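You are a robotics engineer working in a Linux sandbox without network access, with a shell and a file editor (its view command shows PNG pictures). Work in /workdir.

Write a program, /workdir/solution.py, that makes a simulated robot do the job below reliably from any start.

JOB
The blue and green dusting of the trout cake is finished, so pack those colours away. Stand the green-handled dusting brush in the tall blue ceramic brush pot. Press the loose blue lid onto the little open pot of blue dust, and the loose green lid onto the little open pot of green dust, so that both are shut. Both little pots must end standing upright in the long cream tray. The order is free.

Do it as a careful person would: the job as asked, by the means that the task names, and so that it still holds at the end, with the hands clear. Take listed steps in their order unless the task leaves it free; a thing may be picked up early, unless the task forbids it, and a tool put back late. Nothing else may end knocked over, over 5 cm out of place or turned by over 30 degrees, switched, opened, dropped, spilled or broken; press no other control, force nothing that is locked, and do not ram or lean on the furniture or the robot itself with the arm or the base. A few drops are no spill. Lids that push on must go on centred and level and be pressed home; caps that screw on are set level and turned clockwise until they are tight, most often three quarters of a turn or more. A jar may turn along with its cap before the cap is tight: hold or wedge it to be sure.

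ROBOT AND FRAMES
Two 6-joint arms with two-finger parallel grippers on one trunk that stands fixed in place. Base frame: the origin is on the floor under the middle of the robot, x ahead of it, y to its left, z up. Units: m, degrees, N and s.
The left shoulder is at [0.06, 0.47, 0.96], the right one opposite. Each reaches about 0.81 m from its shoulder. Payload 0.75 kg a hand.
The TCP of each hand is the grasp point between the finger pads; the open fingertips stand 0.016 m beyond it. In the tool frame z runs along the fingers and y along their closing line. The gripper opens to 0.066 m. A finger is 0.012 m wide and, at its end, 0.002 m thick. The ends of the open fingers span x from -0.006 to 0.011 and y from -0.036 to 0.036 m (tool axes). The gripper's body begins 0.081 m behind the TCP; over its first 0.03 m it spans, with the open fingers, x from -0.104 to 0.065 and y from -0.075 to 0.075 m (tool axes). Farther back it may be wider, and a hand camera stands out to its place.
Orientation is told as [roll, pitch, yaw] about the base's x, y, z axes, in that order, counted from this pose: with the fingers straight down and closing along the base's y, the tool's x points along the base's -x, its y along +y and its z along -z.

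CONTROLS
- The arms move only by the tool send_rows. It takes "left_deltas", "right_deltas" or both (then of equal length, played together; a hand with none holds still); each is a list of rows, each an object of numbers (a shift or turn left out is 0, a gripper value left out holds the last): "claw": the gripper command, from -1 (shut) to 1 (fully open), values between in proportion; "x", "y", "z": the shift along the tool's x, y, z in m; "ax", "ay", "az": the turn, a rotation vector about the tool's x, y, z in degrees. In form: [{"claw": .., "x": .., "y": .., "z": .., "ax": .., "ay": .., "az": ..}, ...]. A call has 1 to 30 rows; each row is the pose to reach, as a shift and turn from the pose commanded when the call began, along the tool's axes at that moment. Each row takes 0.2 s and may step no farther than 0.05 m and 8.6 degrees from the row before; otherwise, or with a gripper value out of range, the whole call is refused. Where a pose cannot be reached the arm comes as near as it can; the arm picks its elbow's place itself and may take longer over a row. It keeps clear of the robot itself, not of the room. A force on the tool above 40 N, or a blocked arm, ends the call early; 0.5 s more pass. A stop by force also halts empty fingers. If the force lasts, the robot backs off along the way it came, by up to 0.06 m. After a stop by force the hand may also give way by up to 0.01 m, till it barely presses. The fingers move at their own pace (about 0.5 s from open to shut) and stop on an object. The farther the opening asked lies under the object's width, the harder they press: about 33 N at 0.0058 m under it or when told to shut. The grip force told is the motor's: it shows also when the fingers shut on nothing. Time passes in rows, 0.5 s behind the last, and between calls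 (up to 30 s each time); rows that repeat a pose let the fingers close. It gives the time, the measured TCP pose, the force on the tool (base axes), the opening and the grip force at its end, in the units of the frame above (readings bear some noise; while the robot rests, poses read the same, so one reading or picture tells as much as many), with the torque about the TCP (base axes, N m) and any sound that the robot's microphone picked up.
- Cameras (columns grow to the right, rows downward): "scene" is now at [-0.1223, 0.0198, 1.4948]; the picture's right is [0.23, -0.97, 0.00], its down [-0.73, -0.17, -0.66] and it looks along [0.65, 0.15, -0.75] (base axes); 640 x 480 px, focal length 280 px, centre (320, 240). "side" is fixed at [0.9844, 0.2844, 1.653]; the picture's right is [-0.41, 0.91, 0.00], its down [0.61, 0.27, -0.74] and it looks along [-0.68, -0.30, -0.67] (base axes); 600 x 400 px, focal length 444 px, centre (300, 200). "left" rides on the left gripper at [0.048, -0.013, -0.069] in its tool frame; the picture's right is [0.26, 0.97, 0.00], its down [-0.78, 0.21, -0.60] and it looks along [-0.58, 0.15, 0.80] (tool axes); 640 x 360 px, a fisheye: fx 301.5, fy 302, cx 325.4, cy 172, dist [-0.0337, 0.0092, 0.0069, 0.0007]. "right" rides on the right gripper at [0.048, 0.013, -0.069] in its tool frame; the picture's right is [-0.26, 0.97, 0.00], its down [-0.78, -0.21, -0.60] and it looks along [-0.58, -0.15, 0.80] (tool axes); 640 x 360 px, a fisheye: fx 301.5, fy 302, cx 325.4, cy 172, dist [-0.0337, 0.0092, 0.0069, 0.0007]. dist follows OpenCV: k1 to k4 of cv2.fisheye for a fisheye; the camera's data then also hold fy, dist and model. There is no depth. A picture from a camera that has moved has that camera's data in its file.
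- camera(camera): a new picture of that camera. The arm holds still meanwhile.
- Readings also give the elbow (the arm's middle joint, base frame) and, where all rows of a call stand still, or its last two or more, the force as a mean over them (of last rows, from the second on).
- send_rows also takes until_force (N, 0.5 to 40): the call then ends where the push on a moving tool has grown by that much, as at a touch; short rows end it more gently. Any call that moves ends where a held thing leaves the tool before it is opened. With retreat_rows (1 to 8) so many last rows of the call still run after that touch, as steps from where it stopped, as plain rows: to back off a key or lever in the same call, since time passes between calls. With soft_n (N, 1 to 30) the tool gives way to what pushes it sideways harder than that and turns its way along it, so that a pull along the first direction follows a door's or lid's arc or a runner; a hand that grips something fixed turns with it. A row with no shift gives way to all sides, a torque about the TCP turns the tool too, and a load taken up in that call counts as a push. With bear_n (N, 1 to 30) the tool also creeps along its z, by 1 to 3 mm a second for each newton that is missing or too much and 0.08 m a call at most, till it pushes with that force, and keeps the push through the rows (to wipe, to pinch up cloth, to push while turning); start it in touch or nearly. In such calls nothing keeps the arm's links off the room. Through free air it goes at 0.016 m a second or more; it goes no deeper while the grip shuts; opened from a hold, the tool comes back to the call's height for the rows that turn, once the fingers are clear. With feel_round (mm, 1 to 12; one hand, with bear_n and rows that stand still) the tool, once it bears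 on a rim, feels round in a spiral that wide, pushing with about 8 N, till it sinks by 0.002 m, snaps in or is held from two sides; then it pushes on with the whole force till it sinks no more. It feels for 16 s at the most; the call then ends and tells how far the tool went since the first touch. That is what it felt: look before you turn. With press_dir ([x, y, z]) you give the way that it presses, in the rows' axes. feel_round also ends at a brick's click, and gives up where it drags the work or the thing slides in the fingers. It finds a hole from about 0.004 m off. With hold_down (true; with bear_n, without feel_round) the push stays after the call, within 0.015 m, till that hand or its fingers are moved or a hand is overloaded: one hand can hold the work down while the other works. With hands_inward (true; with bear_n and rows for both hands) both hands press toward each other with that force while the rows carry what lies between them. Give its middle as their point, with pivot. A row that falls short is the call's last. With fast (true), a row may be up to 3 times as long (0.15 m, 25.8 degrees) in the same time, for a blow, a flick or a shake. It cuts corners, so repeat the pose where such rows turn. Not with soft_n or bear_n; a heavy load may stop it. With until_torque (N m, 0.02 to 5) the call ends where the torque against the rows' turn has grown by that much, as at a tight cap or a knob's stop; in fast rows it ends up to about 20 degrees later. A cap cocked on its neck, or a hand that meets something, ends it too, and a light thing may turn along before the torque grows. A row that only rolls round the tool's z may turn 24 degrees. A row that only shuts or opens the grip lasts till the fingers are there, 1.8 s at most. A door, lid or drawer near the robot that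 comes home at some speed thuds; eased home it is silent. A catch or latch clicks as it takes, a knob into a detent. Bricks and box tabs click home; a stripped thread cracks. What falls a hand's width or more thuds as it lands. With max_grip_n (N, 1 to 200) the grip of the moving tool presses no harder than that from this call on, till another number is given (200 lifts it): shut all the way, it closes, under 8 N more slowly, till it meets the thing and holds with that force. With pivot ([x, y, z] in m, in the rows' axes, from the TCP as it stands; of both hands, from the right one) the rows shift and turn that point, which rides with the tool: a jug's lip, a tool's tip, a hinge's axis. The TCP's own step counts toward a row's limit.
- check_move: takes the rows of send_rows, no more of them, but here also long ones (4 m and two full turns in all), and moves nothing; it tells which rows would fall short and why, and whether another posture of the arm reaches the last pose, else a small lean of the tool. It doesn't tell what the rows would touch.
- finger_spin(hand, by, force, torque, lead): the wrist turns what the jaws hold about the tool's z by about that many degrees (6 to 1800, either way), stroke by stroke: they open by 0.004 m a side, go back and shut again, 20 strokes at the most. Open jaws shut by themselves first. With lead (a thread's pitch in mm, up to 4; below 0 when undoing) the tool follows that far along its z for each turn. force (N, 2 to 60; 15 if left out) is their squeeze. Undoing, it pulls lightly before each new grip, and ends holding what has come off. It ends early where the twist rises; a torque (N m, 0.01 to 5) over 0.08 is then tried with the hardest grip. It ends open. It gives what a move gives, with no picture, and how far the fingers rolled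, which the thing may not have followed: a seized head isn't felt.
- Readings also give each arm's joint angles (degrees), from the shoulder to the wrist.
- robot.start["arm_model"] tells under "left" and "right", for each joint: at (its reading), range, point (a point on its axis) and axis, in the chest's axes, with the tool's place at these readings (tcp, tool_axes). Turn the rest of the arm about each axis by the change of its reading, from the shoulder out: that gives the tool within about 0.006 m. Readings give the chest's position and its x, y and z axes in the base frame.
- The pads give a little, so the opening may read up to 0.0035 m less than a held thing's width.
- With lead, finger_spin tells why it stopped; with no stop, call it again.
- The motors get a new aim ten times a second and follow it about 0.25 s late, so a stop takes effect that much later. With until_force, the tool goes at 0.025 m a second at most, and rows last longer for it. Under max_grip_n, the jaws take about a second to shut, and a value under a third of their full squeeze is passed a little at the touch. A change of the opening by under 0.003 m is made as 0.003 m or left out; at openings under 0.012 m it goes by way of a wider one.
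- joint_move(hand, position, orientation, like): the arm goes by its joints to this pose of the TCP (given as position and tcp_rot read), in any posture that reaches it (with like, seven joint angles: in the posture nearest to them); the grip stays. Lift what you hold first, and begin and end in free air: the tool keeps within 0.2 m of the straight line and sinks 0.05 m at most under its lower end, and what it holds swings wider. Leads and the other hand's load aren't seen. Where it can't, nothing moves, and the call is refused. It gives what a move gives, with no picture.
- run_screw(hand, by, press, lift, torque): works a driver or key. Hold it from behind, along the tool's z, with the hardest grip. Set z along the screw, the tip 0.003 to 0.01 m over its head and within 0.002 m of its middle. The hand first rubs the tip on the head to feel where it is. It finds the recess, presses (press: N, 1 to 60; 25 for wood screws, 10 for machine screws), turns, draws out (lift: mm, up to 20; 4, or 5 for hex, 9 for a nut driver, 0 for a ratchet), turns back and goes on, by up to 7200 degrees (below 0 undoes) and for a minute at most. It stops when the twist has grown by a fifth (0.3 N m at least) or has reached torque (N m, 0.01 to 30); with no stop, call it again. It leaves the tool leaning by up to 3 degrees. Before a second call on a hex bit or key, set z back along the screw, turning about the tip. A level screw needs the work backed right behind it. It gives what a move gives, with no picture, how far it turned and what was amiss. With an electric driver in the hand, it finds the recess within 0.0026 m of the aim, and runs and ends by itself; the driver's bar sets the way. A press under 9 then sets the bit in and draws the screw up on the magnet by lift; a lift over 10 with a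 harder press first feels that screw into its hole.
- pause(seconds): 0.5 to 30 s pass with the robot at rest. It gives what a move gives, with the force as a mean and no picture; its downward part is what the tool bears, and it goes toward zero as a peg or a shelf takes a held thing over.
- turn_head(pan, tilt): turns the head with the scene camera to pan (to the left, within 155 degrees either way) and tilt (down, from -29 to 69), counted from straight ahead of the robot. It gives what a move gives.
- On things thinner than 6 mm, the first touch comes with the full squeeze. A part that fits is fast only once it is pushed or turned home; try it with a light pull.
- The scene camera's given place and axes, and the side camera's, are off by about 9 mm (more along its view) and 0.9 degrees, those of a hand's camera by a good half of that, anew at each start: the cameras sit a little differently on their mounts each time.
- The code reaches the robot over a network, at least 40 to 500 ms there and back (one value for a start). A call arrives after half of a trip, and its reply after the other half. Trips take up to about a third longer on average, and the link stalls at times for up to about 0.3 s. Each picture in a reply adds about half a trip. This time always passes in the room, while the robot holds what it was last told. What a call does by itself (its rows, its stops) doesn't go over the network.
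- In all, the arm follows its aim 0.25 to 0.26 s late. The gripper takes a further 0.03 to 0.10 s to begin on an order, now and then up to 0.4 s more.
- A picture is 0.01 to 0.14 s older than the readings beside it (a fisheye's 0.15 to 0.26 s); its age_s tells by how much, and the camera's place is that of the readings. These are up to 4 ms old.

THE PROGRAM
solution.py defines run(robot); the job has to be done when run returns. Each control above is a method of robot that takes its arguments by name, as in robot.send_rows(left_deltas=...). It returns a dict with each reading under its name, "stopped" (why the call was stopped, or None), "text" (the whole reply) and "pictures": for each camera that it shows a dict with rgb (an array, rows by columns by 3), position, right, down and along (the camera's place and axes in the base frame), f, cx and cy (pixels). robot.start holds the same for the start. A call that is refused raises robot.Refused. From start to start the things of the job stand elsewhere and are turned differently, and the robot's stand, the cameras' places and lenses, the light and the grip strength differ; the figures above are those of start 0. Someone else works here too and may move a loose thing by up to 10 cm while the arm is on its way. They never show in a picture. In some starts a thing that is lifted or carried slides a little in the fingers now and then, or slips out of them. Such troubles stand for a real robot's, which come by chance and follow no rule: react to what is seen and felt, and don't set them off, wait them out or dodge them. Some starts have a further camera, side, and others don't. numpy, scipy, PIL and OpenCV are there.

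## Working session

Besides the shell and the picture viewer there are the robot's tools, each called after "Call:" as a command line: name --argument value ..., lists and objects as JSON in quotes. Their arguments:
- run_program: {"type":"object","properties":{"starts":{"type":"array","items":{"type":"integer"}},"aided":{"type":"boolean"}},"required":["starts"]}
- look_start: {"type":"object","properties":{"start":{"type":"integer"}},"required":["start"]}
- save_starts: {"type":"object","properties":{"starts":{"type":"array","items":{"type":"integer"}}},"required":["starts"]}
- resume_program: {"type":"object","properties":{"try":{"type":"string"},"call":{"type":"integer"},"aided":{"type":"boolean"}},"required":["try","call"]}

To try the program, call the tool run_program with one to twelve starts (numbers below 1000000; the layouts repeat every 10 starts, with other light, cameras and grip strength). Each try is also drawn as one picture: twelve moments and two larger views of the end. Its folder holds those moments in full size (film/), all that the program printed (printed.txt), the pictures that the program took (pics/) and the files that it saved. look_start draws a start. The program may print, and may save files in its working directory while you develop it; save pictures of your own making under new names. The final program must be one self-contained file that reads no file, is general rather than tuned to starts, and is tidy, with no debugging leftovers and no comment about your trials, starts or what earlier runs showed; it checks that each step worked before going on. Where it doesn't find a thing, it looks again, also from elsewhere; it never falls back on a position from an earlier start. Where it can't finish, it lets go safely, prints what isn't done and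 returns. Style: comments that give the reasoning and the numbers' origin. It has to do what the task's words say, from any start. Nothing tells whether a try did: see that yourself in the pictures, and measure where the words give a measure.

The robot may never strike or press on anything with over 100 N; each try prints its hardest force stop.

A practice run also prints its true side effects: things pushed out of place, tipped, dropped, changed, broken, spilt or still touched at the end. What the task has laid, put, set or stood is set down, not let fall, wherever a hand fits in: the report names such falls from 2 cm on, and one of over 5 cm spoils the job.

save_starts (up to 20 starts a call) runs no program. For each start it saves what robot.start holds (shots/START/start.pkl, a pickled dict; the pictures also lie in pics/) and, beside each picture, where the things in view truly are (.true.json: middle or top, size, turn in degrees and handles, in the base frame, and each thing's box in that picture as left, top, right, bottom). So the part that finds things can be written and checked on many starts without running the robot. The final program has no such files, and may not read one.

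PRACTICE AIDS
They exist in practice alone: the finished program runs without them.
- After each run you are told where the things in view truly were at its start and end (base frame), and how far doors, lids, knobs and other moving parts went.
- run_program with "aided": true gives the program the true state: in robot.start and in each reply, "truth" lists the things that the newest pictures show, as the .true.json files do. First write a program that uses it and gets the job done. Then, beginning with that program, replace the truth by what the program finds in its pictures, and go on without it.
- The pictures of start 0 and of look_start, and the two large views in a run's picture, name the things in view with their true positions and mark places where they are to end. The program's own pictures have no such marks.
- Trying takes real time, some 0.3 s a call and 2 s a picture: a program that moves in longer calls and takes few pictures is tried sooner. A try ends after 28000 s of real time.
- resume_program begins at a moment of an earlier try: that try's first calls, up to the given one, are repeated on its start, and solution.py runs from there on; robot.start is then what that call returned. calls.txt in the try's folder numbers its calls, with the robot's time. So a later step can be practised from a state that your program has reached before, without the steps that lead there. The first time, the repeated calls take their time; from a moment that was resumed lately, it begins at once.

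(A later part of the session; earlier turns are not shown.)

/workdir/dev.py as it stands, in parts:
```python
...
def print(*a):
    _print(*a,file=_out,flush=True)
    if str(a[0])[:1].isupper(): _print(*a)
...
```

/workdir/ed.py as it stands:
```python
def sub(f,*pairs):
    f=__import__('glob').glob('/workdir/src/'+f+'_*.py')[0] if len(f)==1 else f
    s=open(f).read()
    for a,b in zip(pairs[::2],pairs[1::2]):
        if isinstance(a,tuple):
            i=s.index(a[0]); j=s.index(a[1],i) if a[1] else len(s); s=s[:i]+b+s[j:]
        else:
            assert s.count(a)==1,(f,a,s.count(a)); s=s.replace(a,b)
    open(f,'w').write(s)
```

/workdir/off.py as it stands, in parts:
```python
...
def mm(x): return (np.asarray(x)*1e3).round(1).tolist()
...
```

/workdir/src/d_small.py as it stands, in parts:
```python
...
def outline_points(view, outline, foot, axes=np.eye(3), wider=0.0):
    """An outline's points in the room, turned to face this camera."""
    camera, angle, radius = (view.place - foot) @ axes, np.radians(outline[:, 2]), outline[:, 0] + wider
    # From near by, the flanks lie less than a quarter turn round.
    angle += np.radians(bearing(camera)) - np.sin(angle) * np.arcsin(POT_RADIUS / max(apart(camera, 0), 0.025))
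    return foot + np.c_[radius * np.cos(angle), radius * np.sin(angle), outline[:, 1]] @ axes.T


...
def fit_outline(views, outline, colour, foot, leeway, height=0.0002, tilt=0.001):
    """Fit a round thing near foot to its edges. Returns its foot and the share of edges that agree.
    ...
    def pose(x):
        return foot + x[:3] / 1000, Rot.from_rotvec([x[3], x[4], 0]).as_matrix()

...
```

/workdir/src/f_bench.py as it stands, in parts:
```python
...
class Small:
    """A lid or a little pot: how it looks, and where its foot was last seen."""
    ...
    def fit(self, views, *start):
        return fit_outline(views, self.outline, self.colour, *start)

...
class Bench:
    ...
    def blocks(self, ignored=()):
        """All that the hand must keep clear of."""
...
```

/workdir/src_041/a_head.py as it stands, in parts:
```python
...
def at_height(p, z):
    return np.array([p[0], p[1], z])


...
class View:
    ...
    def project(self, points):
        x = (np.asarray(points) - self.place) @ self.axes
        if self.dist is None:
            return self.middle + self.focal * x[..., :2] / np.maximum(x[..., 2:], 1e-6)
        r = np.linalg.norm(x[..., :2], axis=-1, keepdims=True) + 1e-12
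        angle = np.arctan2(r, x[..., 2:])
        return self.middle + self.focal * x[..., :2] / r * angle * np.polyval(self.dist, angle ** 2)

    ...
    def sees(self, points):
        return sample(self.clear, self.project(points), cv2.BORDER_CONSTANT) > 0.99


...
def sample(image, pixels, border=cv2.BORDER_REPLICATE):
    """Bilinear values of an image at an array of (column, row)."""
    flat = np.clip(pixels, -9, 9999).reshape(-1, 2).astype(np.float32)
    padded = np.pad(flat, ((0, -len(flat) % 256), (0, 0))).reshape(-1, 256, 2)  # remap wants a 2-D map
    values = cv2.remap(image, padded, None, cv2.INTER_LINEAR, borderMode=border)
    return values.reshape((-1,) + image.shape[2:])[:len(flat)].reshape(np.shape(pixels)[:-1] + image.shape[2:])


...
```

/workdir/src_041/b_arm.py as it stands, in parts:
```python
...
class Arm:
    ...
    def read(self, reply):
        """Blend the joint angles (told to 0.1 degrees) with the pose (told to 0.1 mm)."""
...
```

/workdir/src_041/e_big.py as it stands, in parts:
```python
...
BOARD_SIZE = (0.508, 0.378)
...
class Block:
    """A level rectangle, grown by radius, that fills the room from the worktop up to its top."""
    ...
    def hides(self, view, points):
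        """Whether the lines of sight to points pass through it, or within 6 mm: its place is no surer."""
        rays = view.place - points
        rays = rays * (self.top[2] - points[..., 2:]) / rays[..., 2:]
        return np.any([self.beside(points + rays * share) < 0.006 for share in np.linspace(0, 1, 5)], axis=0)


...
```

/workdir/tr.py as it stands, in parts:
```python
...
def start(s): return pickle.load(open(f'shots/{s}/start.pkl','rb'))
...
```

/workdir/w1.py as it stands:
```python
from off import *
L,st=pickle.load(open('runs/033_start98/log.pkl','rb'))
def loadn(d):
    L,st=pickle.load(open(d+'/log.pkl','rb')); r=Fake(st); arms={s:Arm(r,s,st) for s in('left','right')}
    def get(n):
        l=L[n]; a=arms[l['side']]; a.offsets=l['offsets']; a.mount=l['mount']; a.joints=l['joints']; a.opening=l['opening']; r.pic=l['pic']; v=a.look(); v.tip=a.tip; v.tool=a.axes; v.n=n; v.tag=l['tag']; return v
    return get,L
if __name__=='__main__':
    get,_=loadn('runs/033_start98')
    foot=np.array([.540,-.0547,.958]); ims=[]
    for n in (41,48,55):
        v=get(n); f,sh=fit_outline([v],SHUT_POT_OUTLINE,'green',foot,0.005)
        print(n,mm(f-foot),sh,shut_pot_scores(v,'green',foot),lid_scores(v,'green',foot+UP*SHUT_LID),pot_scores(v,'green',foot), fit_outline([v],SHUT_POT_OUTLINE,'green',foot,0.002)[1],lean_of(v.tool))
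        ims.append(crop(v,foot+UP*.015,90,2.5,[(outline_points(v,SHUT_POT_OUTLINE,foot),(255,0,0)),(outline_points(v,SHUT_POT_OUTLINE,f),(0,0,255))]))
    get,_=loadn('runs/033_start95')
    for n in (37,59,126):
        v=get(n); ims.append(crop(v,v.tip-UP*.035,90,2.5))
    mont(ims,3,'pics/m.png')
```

View /workdir/pics/m.png

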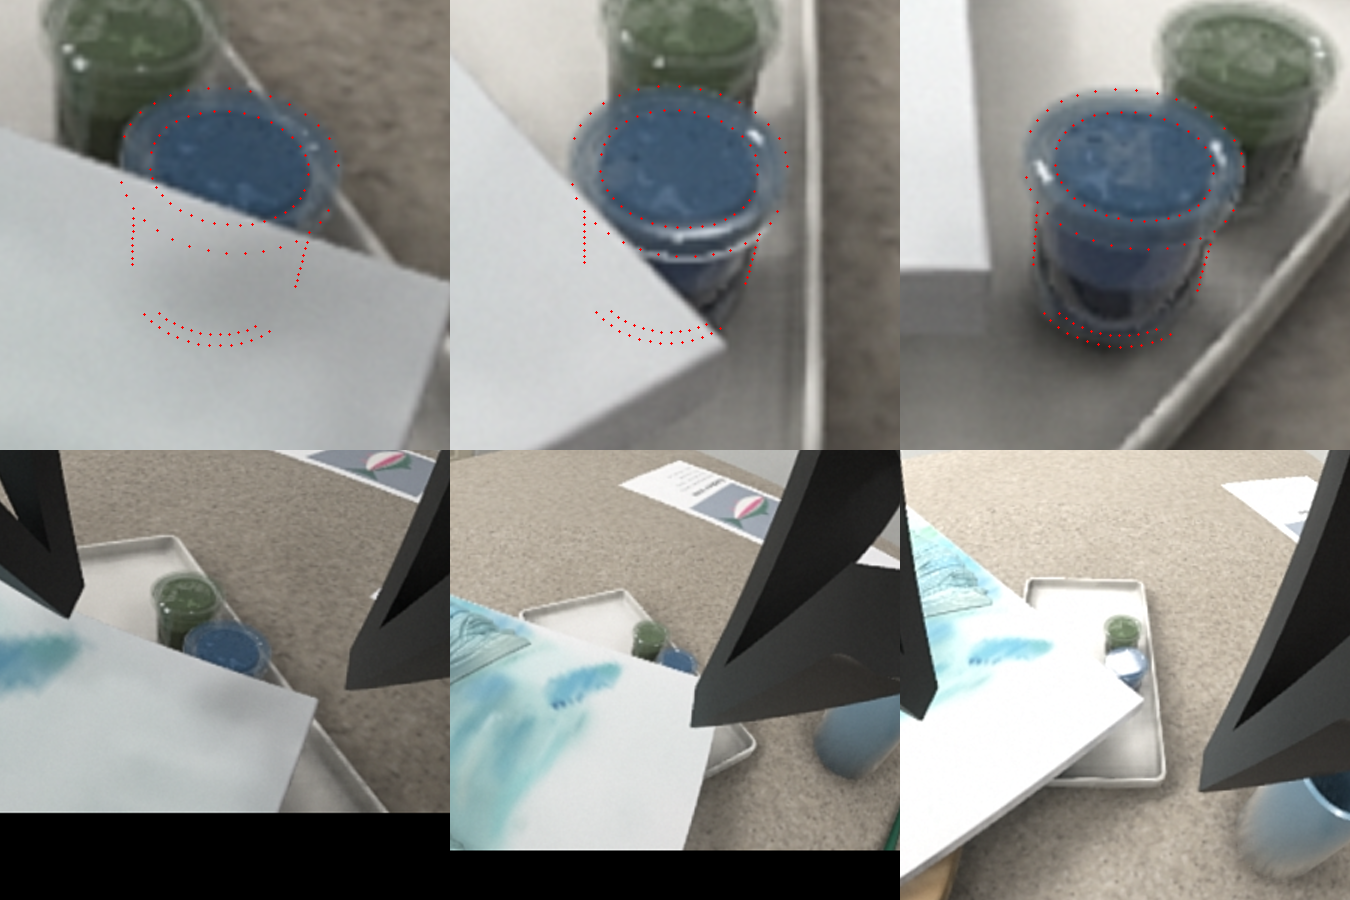

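```bash
cd /workdir && cp -r src src_043 && cat > /tmp/e.py <<'E'
import sys; sys.path.insert(0,'/workdir')
from ed import sub
sub('a','''    def sees(self, points):
        return sample(self.clear, self.project(points), cv2.BORDER_CONSTANT) > 0.99
''','''    def sees(self, points, blocks=()):
        """Whether points are in the picture, and hidden neither by the hand nor by these blocks."""
        seen = sample(self.clear, self.project(points), cv2.BORDER_CONSTANT) > 0.99
        for block in blocks:
            seen &= ~block.hides(self, points)
        return seen
''')
sub('e','''        seen = view.sees(grid)
        for block in blocks:
            seen &= ~block.hides(view, grid)
        seen = ndimage.binary_erosion(seen, iterations=2)
''','''        seen = ndimage.binary_erosion(view.sees(grid, blocks), iterations=2)
''')
sub('d','height=0.0002, tilt=0.001):','height=0.0002, tilt=0.001, blocks=()):',
'Returns its foot and the share of edges that agree.','Returns its foot and the share of edges in sight that agree.',
'seen = view.sees(outline_points(view, outline, *pose(x)))','seen = view.sees(outline_points(view, outline, *pose(x)), blocks)')
sub('f','''    def fit(self, views, *start):
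        return fit_outline(views, self.outline, self.colour, *start)
''','''    def fit(self, views, *start, **options):
        return fit_outline(views, self.outline, self.colour, *start, **options)
''','''        # The spot may be off by the dust's radius, and a surface's height by 1 mm.
        foot, share = thing.fit(views, at_height(foot, level or foot[2]), 0.013, 0.0002 if level else 0.001)
''','''        foot = at_height(foot, level or foot[2])
        in_front = [self.board] if foot[2] + thing.height < self.board.top[2] else []
        # The spot may be off by the dust's radius, and a surface's height by 1 mm.
        foot, share = thing.fit(views, foot, 0.013, 0.0002 if level else 0.001, blocks=in_front)
''')
E
python3 /tmp/e.py; cat > w10.py <<'E'
from w1 import *
import re
R=[]
for f in sorted(glob.glob('runs/0[234]*_start*/dev.txt')):
    if f[5:8] not in sys.argv[1:]: continue
    t=open(f).read(); get,L=loadn(f[:-8])
    for m in list(re.finditer(r'spot the (\w+) (.*?) 0.0[23] (\[.*?\]) ([\d.]+)\n  fit the \1 \2 (\[.*?\]) ([\d.]+) view (\d+)',t)):
        n=int(m[7]); b=re.findall(r'^board (\[.*?\]) ([-\d.]+)',t[:m.start()],re.M)[-1]; B=Block(np.array(eval(b[0]))/1e3,float(b[1]),BOARD_SIZE); sp=np.array(eval(m[3]))/1e3
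        if sp[2]>B.top[2]-.02 or 'close_ups' not in L[n]['tag']: continue
        V=[get(n+i) for i in range(3)]; th=Small(m[1],m[2],sp)
        ft,sh=th.fit(V,sp,.013,.001,blocks=[B]); R.append((round(float(sh),2),float(m[6]),float(m[4]),str(th),f[5:-8],n))
for r in sorted(R)[:int(__import__('os').environ.get('N',99))]: print(*r)
print(len(R))
E
(python3 w10.py 028 > /tmp/a.txt & N=26 python3 w10.py 033 042 043 > /tmp/b.txt; wait); awk '$2<0.62' /tmp/a.txt; echo; cat /tmp/b.txt
```

```text
0.0 0.05 0.04 the green shut pot 028_start42 60
0.0 0.06 0.05 the green shut pot 028_start42 78
0.27 0.26 0.25 the green shut pot 028_start42 66
0.31 0.29 0.25 the green shut pot 028_start42 84
0.31 0.34 0.4 the green shut pot 028_start42 90
0.32 0.31 0.4 the green shut pot 028_start42 72
0.33 0.25 0.23 the green shut pot 028_start41 70
0.33 0.27 0.2 the green shut pot 028_start41 64
0.39 0.32 0.37 the green shut pot 028_start42 323
0.41 0.28 0.37 the green shut pot 028_start42 317
0.42 0.53 0.58 the green shut pot 028_start42 201
0.44 0.42 0.61 the blue shut pot 028_start41 147
0.45 0.49 0.6 the blue shut pot 028_start41 123
0.46 0.48 0.59 the blue shut pot 028_start41 141
0.46 0.57 0.61 the green shut pot 028_start42 329
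0.47 0.45 0.6 the blue shut pot 028_start47 141
0.48 0.48 0.51 the blue shut pot 028_start41 117
0.48 0.48 0.51 the blue shut pot 028_start41 135
0.48 0.5 0.62 the blue shut pot 028_start41 129
0.49 0.47 0.61 the blue shut pot 028_start47 147
0.5 0.47 0.61 the blue shut pot 028_start47 123
0.5 0.56 0.59 the green shut pot 028_start42 213
0.51 0.5 0.57 the green shut pot 028_start42 189
0.54 0.5 0.62 the blue shut pot 028_start47 129
0.55 0.48 0.54 the blue shut pot 028_start47 117
0.55 0.52 0.57 the green shut pot 028_start42 207
0.56 0.5 0.56 the blue shut pot 028_start47 135
0.58 0.54 0.59 the green shut pot 028_start42 195
30

0.25 0.26 0.02 the blue shut pot 042_start408 90
0.29 0.3 0.21 the green shut pot 042_start403 85
0.3 0.29 0.21 the green shut pot 042_start400 79
0.31 0.31 0.25 the green shut pot 042_start402 86
0.32 0.31 0.16 the green shut pot 042_start409 79
0.32 0.31 0.37 the green shut pot 042_start409 85
0.35 0.34 0.26 the green shut pot 042_start402 80
0.35 0.34 0.41 the green shut pot 042_start403 91
0.35 0.34 0.43 the green shut pot 042_start400 85
0.39 0.48 0.28 the green open pot 042_start402 42
0.62 0.63 0.58 the green shut pot 043_start208 150
0.64 0.54 0.55 the blue shut pot 043_start208 162
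0.64 0.55 0.52 the blue shut pot 043_start208 168
0.66 0.58 0.28 the green open pot 042_start408 42
0.67 0.57 0.54 the blue shut pot 043_start208 156
0.68 0.58 0.55 the blue shut pot 043_start208 174
0.69 0.38 0.42 the blue shut pot 042_start408 208
0.7 0.44 0.44 the blue shut pot 042_start408 244
0.71 0.42 0.45 the blue shut pot 042_start408 202
0.71 0.52 0.55 the blue shut pot 043_start208 109
0.71 0.55 0.59 the blue shut pot 043_start208 73
0.72 0.41 0.46 the blue shut pot 042_start408 232
0.72 0.43 0.46 the blue shut pot 042_start408 226
0.72 0.67 0.67 the blue shut pot 033_start208 61
0.73 0.52 0.56 the blue shut pot 043_start208 97
0.73 0.53 0.59 the blue shut pot 043_start208 61
94
```

```bash
cd /workdir && cat mk && ls src && wc -l src/*.py
```

```text
#!/bin/bash
# ./mk [exp.py] : dev build ; ./mk final : clean build (drops lines that end in #dev)
cd /workdir
if [ "$1" = final ]; then cat src/*.py | grep -v '#dev$' > solution.py; else cat src/*.py $1 dev.py > solution.py; fi
python3 -m py_compile solution.py && wc -l solution.py
a_head.py
b_arm.py
c_calib.py
d_small.py
e_big.py
f_bench.py
g_job.py
  154 src/a_head.py
  287 src/b_arm.py
  161 src/c_calib.py
  127 src/d_small.py
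  144 src/e_big.py
  300 src/f_bench.py
  486 src/g_job.py
 1659 total
```

```bash
cd /workdir && ./mk final && wc solution.py && sed -n 1,420p solution.py
```

```text
1627 solution.py
 1627 10808 84373 solution.py
"""Pack away the blue and green cake dust: lids on, pots into the tray, brush into its pot.

A lid has little more than 1 mm of play on its pot, while the joints read up to 6 degrees off. So the
head's camera only tells which arm is nearer. That arm calibrates itself from its hand's pictures,
finds each thing with the same camera just before it handles it, and checks each step afterwards.

Lengths are in m, in the base frame. Joint angles are in radians; yaws and leans in degrees.
A thing's "foot" is the middle of its underside. The "jar" is the tall brush pot.
"""
import collections
import copy
import itertools

import cv2
import numpy as np
from scipy import ndimage
from scipy.optimize import least_squares
from scipy.spatial.transform import Rotation as Rot

UP = np.array([0.0, 0.0, 1.0])
TOP_GUESS = 0.90          # a kitchen worktop's height; the hand's camera measures it properly


class Trouble(Exception):
    """A step did not work out; the caller looks again and decides what to do."""


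class OutOfReach(Trouble):
    """This arm can't do the step as things stand; the other one may."""


def unit(v):
    return v / (np.linalg.norm(v, axis=-1, keepdims=True) + 1e-12)


def heading(degrees):
    return np.array([np.cos(np.radians(degrees)), np.sin(np.radians(degrees)), 0.0])


def bearing(v):
    return np.degrees(np.arctan2(v[1], v[0]))


def wrapped(degrees, period=360):
    return (degrees + period / 2) % period - period / 2


def apart(a, b):
    """Distance as seen from above."""
    return np.linalg.norm((np.asarray(a) - b)[..., :2], axis=-1)


def at_height(p, z):
    return np.array([p[0], p[1], z])


def turn(axis, degrees):
    return Rot.from_rotvec(unit(np.asarray(axis, float)) * np.radians(degrees)).as_matrix()


def ring(n):
    """n level unit vectors, evenly round the compass."""
    return np.array([heading(a) for a in np.arange(n) * 360.0 / n])


def square_grid(centre, half, step):
    """Level grid of points round centre, indexed [x, y]."""
    t = np.arange(-round(half / step), round(half / step) + 1) * step
    return centre + np.stack(np.meshgrid(t, t, [0.0], indexing="ij"), -1)[:, :, 0]


def tamed(residuals):
    """Residuals (in sigmas) whose pull fades beyond about two sigmas, so outliers do no harm."""
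    return residuals / np.sqrt(1 + residuals ** 2 / 4)


FINGERS_DOWN = np.diag([-1.0, 1.0, -1.0])


def hand_axes(yaw, lean):
    """Tool axes with a level closing line and the fingers leaning forward, towards yaw."""
    return turn(UP, yaw) @ turn([0, 1, 0], -lean) @ FINGERS_DOWN


def lean_of(axes):
    return np.degrees(np.arccos(np.clip(-axes[2, 2], -1, 1)))


# ---------------------------------------------------------------------------- pictures

class View:
    """A picture with the place and the axes (columns: right, down, along) of its camera."""

    def __init__(self, picture):
        self.rgb = np.asarray(picture["rgb"])
        self.focal = np.array([picture["f"], picture.get("fy", picture["f"])])
        self.middle = np.array([picture["cx"], picture["cy"]])
        self.dist = np.r_[picture["dist"][::-1], 1.0] if picture.get("model") == "fisheye" else None
        self.place = np.array(picture["position"], float)
        self.axes = Rot.from_matrix(np.transpose([picture[k] for k in ("right", "down", "along")])).as_matrix()
        self.clear = np.ones(self.rgb.shape[:2], np.float32)  # 0 where the hand hides the room
        self.joints = self.opening = None
        # Logarithms make contrasts and colour differences independent of the exposure; 0.1 is a step of 10 %.
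        # The blur and the 8 grey levels keep the grain of dark parts from counting as contrast.
        self.log = np.log(cv2.GaussianBlur(self.rgb.astype(np.float32), (0, 0), 0.7) + 8)

    def project(self, points):
        x = (np.asarray(points) - self.place) @ self.axes
        if self.dist is None:
            return self.middle + self.focal * x[..., :2] / np.maximum(x[..., 2:], 1e-6)
        r = np.linalg.norm(x[..., :2], axis=-1, keepdims=True) + 1e-12
        angle = np.arctan2(r, x[..., 2:])
        return self.middle + self.focal * x[..., :2] / r * angle * np.polyval(self.dist, angle ** 2)

    def own_rays(self, pixels):
        """Unit rays through pixels, in the camera's axes."""
        x = (np.asarray(pixels, float) - self.middle) / self.focal
        r = np.linalg.norm(x, axis=-1, keepdims=True) + 1e-12
        angle = np.arctan(r)
        if self.dist is not None:
            for _ in range(8):
                angle = r / np.polyval(self.dist, angle ** 2)
        return np.concatenate([x / r * np.sin(angle), np.cos(angle)], -1)

    def sees(self, points, blocks=()):
        """Whether points are in the picture, and hidden neither by the hand nor by these blocks."""
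        seen = sample(self.clear, self.project(points), cv2.BORDER_CONSTANT) > 0.99
        for block in blocks:
            seen &= ~block.hides(self, points)
        return seen


def head_view(robot):
    return View(robot.camera(camera="scene")["pictures"]["scene"])


def sample(image, pixels, border=cv2.BORDER_REPLICATE):
    """Bilinear values of an image at an array of (column, row)."""
    flat = np.clip(pixels, -9, 9999).reshape(-1, 2).astype(np.float32)
    padded = np.pad(flat, ((0, -len(flat) % 256), (0, 0))).reshape(-1, 256, 2)  # remap wants a 2-D map
    values = cv2.remap(image, padded, None, cv2.INTER_LINEAR, borderMode=border)
    return values.reshape((-1,) + image.shape[2:])[:len(flat)].reshape(np.shape(pixels)[:-1] + image.shape[2:])


def rising_edges(image, pixels, normals, reach):
    """Where, within reach px along each normal, the image rises most; and by how much in 2 px."""
    t = np.arange(-reach - 1, reach + 1.01, 0.25)
    profile = sample(image, pixels[:, None] + normals[:, None] * t[:, None])
    rise, t = profile[:, 8:] - profile[:, :-8], t[4:-4]
    most = rise.max(1, keepdims=True)
    weight = np.clip(rise - most / 2, 0, None) * (abs(t - t[rise.argmax(1), None]) < 2)
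    return pixels + normals * (weight @ t / (weight.sum(1) + 1e-9))[:, None], most[:, 0]


# ---------------------------------------------------------------------------- the arm

MOVING = [0, 1, 3, 4, 5, 6]             # the third of the seven joints that are read is locked
SHOULDER, ELBOW = 1, 2
OPEN = 0.066                            # the gripper's full opening
TIP = np.array([0.0065, 0.0, 0.0163])   # from the TCP to the fingers' corner that is lowest when they lean
WRIST_TO_TIP, REACH = 0.216, 0.81       # from the arm's model
# A nearly straight arm turns joint friction into a force reading close to the 40 N stop.
LEAST_ELBOW = np.radians(40)
STIFFNESS = np.array([200, 265, 420, 60, 75, 60])  # N m a radian, from how far each motor yields


def shares(steps, radians):
    """Parts of a way, in at least so many steps of at most 6 degrees, slowing towards its end."""
    count = int(max(steps, np.degrees(radians) / 6)) + 1
    return np.r_[np.arange(1, count), count - 0.4, count - 0.1, count] / count


def poised(axes):
    """The axes with which to wait over a pose: tilted by 3 degrees.

    Small corrections stick and slip by millimetres. From there every joint has some way
    to slide, and one steady descent ends within half a millimetre.
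    """
    return turn(np.cross(axes[:, 1], UP) - axes[:, 1], 3.2) @ axes


class Arm:
    """Drives the fingertips to true poses, in spite of joint offsets, sag and friction."""

    def __init__(self, robot, side, readings):
        self.robot, self.side = robot, side
        self.camera_side = -1 if side == "left" else 1  # along the tool's y
        model = robot.start["arm_model"][side]
        chest = np.array(robot.start["chest position"])
        self.home = np.radians(model["at"])[MOVING]
        self.limits = np.radians(model["range"])[MOVING] + np.radians([3, -3])  # room for the motors' lead
        self.limits[ELBOW, 0] = LEAST_ELBOW
        self.pivots = np.array(model["point"])[MOVING] + chest
        self.hinges = unit(np.array(model["axis"])[MOVING])
        self.home_tcp = np.array(model["tcp"]) + chest
        self.home_axes = Rot.from_matrix(np.transpose(model["tool_axes"])).as_matrix()
        self.shoulder = self.pivots[SHOULDER]
        self.offsets = np.zeros(8)      # true joint angles minus the read ones; the hand's tilts on the wrist
        self.mount = np.zeros(6)        # the camera's shift (mm) and turn (degrees) on its mount
        self.learnt = np.zeros((2, 6))  # corrections to lead(), for falling and rising angles
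        self.ways = np.ones(6, int)     # 1 where a joint's angle last rose, 0 where it fell
        self.snapped = False            # whether the microphone has heard a lid go home
        self.read(readings)
        self.aim, self.aim_known = self.joints.copy(), False

    # Kinematics

    def chain(self, joints):
        """TCP, tool axes and the TCP's Jacobian at these joint angles."""
        axes, shift, pivots, hinges = np.eye(3), np.zeros(3), [], []
        turns = Rot.from_rotvec(self.hinges * (joints - self.home)[:, None]).as_matrix()
        for pivot, hinge, rotation in zip(self.pivots, self.hinges, turns):
            pivots.append(axes @ pivot + shift)
            hinges.append(axes @ hinge)
            shift = shift + axes @ (pivot - rotation @ pivot)
            axes = axes @ rotation
        tcp = axes @ self.home_tcp + shift
        return tcp, axes @ self.home_axes, np.c_[np.cross(hinges, tcp - np.array(pivots)), hinges].T

    def true_pose(self, joints):
        """The same for the fingertips, where they truly are at these readings."""
        tcp, axes, jacobian = self.chain(joints + self.offsets[:6])
        jacobian[:3] += np.cross(jacobian[3:].T, axes @ TIP).T
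        return tcp + axes @ TIP, axes @ Rot.from_rotvec([*self.offsets[6:], 0]).as_matrix(), jacobian

    def solve(self, tip, axes, near=None):
        """Readings that put the fingertips at this pose, or None if it is out of reach."""
        if np.linalg.norm(tip - axes[:, 2] * WRIST_TO_TIP - self.shoulder) > 0.6:  # both links: 0.606 m
            return None
        if near is None:
            # Elbow up and wrist bent down, facing the goal. The two arms count their turns opposite ways.
            swing = np.radians(self.towards(tip) - self.towards(self.home_tcp)) * self.hinges[0, 2]
            roll = wrapped(bearing(axes[:, 1]) - 90 - self.towards(tip)) * self.hinges[5, 2]
            near = np.r_[self.home[0] + swing, np.radians([15, 80, 0, 70, roll])]
        joints = near.copy()
        for _ in range(40):
            at, at_axes, jacobian = self.true_pose(joints)
            miss = np.r_[tip - at, Rot.from_matrix(axes @ at_axes.T).as_rotvec()]
            if abs(miss).max() < 1e-5:
                inside = np.all((joints > self.limits[:, 0]) & (joints < self.limits[:, 1]))
                return joints if inside and joints[4] > np.radians(12) else None  # straight wrist: singular
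            step = np.linalg.solve(jacobian.T @ jacobian + 1e-6 * np.eye(6), jacobian.T @ miss)
            joints += step * min(1.0, 0.5 / abs(step).max())
        return None

    def can_descend(self, tip, axes):
        """Whether the hand can wait over a pose, come down and rise again, even if it is 4 mm nearer or farther.

        The elbow is straightest when the hand is far and high, the wrist when it is near and low.
        """
        out, up = heading(self.towards(tip)) * 0.004, UP * 0.025
        poses = (tip + out + up, axes), (tip - out - up / 3, axes), (tip - out + up, poised(axes))
        return all(self.solve(*pose) is not None for pose in poses)

    def towards(self, point):
        return bearing(point - self.shoulder)

    def raised(self, joints, height):
        """The hand works at the shoulder's height, so that joint alone lifts it, and always can."""
        return joints - np.eye(6)[SHOULDER] * height / apart(self.chain(joints)[0], self.shoulder)

    def swing(self, start, goal, step):
        """Joint angles on the direct way between two postures."""
        length = np.linalg.norm(self.chain(goal)[0] - self.chain(start)[0])
        return [start + (goal - start) * share for share in shares(length / step, abs(goal - start).max())]

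    # Readings

    def read(self, reply):
        """Blend the joint angles (told to 0.1 degrees) with the pose (told to 0.1 mm)."""
        told = {key[len(self.side) + 1:]: value for key, value in reply.items() if key.startswith(self.side + "_")}
        joints = np.radians(told["joint angles"])[MOVING]
        tcp, axes, jacobian = self.chain(joints)
        read_axes = Rot.from_euler("xyz", told["tcp_rot"], degrees=True).as_matrix() @ FINGERS_DOWN
        miss = np.r_[told["position"] - tcp, Rot.from_matrix(read_axes @ axes.T).as_rotvec()]
        weight = np.repeat([np.radians(0.1) / 0.0003, 1.0], 3)
        self.joints = joints + np.linalg.lstsq(np.r_[jacobian * weight[:, None], np.eye(6)],
                                               np.r_[miss * weight, np.zeros(6)], rcond=None)[0]
        self.opening = told["gripper_width"]
        self.reply = reply
        self.snapped |= "snap" in reply.get("text", "")

    @property
    def tip(self):
        return self.true_pose(self.joints)[0]

    @property
    def axes(self):
        return self.true_pose(self.joints)[1]

    # Moving

    def lead(self, joints, ways):
        """How far each motor's aim must lie from an angle for the joint to slide just up to it.

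        The degrees are aim minus reading at rest, for either way of turning. The shoulder's
        grow with the lever (m) of the hand's weight, which acts 0.13 m behind the TCP.
        """
        tcp, axes, _ = self.chain(joints)
        lever = apart(tcp - 0.13 * axes[:, 2], self.shoulder)
        table = np.radians([[-0.12, -0.05 - 5.1 * lever, -0.93, -0.2, -0.35, -0.2],
                            [0.17, 0.25 - 0.9 * lever, 0.05, 0.2, 0.25, 0.2]])
        return (table + self.learnt)[ways, np.arange(6)]

    def send(self, aims):
        """Play motor aims as rows, split where a step would pass a row's 0.05 m or 8.6 degrees."""
        steps = []
        for aim in aims:
            last = steps[-1] if steps else self.aim
            (a, a_axes, _), (b, b_axes, _) = self.chain(last), self.chain(aim)
            angle = np.degrees(Rot.from_matrix(a_axes.T @ b_axes).magnitude())
            steps += list(np.linspace(last, aim, int(max(np.linalg.norm(b - a) / 0.04, angle / 7.5)) + 2)[1:])
        for first in range(0, len(steps), 30):
            tcp, axes, _ = self.chain(self.aim)
            rows = []
            for aim in steps[first:first + 30]:
                to, to_axes, _ = self.chain(aim)
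                delta = np.r_[(to - tcp) @ axes, Rot.from_matrix(axes.T @ to_axes).as_rotvec(degrees=True)]
                rows.append(dict(zip(("x", "y", "z", "ax", "ay", "az"), delta.tolist())))
            self.read(self.robot.send_rows(**{self.side + "_deltas": rows}))
            self.aim = aim
            if self.reply["stopped"]:
                self.lose_aim()
                raise Trouble(f"the {self.side} arm was stopped: {self.reply['stopped']}")

    def lose_aim(self):
        """The robot has changed its aim by itself; guess it until it can be set again."""
        self.aim, self.aim_known = self.joints.copy(), False

    def set_aim(self):
        """Rows are relative to an aim that is never told; joint_move sets it outright (free air only)."""
        aim = self.joints + (self.lead(self.joints, 0) + self.lead(self.joints, 1)) / 2
        tcp, axes, _ = self.chain(aim)
        angles = Rot.from_matrix(axes @ FINGERS_DOWN).as_euler("xyz", degrees=True)
        try:
            self.read(self.robot.joint_move(hand=self.side, position=tcp.tolist(), orientation=angles.tolist(),
                                            like=np.insert(np.degrees(aim), 2, 0.0).tolist()))
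        except self.robot.Refused:
            return
        self.aim, self.aim_known = aim, not self.reply["stopped"]

    def follow(self, path, learn):
        """Run through joint angles, each motor leading in the way that its joint has to turn."""
        aims, anchor, aim, start = [], self.joints.copy(), self.aim, self.joints
        for joints in path:
            moves = abs(joints - anchor) > np.radians(0.03)
            self.ways = np.where(moves, joints > anchor, self.ways)
            anchor = np.where(moves, joints, anchor)
            aim = np.where(moves, joints + self.lead(joints, self.ways), aim)
            aims.append(aim)
        self.send(aims + [aim] * 2)  # the hand's pictures are 0.25 s old, so it must have rested that long
        # Joints stick and slip by some tenths of a degree, so only part of each miss is learnt.
        turned = abs(anchor - start) > np.radians(0.1)
        miss = np.clip(anchor - self.joints, -0.015, 0.015)
        self.learnt[self.ways, np.arange(6)] += 0.35 * miss * turned * (learn and self.aim_known)
        self.learnt = np.clip(self.learnt, -0.018, 0.018)

    def line(self, tip, axes, step):
        """Joint angles along the straight way to a pose; None if out of reach."""
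        joints = self.joints
        at, at_axes, _ = self.true_pose(joints)
        swing = Rot.from_matrix(axes @ at_axes.T).as_rotvec()
        path = []
        for share in shares(np.linalg.norm(tip - at) / step, np.linalg.norm(swing)):
            joints = self.solve(at + (tip - at) * share, Rot.from_rotvec(swing * share).as_matrix() @ at_axes, joints)
            if joints is None:
                return None
            path.append(joints)
        return path

    def move(self, tip, axes, step=0.02, learn=True):
        """Go to a pose: in a straight line, or by the joints where the line leaves the arm's reach."""
        path = self.line(tip, axes, step)
        if path is None:
            goal = self.solve(tip, axes)
            if goal is None:
                raise Trouble(f"{np.round(tip, 3)} is out of the {self.side} arm's reach")
            path = self.swing(self.joints, goal, step)
        self.follow(path, learn)

    def rise_to(self, z):
        if self.tip[2] < z:
            self.follow(self.swing(self.joints, self.raised(self.joints, z - self.tip[2]), 0.01), learn=False)

    def descend(self, tip, axes, beyond=0.0):
        """The arm is soft (about 1 N a mm), so an aim some mm beyond a surface makes a light touch."""
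        self.move(tip - UP * beyond, axes, 0.005, learn=not beyond)

    def touch_down(self, tip, axes):
        """Descend to a pose and on, until the hand stays farther behind its aim than friction explains."""
        for beyond in (0.003, 0.0055, 0.008, 0.0105):
            self.descend(tip, axes, beyond)
            if self.tip[2] - tip[2] > 0.007:  # more than a load can slide, less than the tray's rim is high
                raise Trouble("the hand came down on something that was not there before")
            if self.tip[2] - tip[2] + beyond > 0.0024:  # a sticking joint leaves it up to 2 mm behind
                return self.push(self.joints, 1)  # ease off, so that the fingertips can slide shut
        raise Trouble("there is no surface where one was seen")

    def push(self, joints, newtons):
        """Push straight down from these joint angles: each motor takes just its share of the load."""
        slack = (self.lead(joints, 0) + self.lead(joints, 1)) / 2
        slack[SHOULDER] = self.lead(joints, 1)[SHOULDER]
        aim = joints + slack - self.true_pose(joints)[2][2] * newtons / STIFFNESS
        self.send(list(np.linspace(self.aim, aim, 6)[1:]) + [aim] * 2)

    def grip(self, opening):
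        """Three rows cover the gripper's delay and its half second of travel."""
        row = {"claw": float(np.clip(2 * opening / OPEN - 1, -1, 1))}
        self.read(self.robot.send_rows(**{self.side + "_deltas": [row] * 3}))

    # The hand's camera

    def camera_on_tool(self, mount):
        """The camera's axes and place in the tool frame: as the data sheet has them, plus mount."""
        s = self.camera_side
        told = [[-0.256 * s, 0.9667, 0.0], [-0.7757, -0.2054 * s, -0.5967], [-0.5769, -0.1527 * s, 0.8024]]
        axes = Rot.from_rotvec(mount[3:], degrees=True) * Rot.from_matrix(np.transpose(told))
        return axes.as_matrix(), np.array([0.0474, 0.01285 * s, -0.0688]) + mount[:3] / 1000

    def locate(self, view):
```

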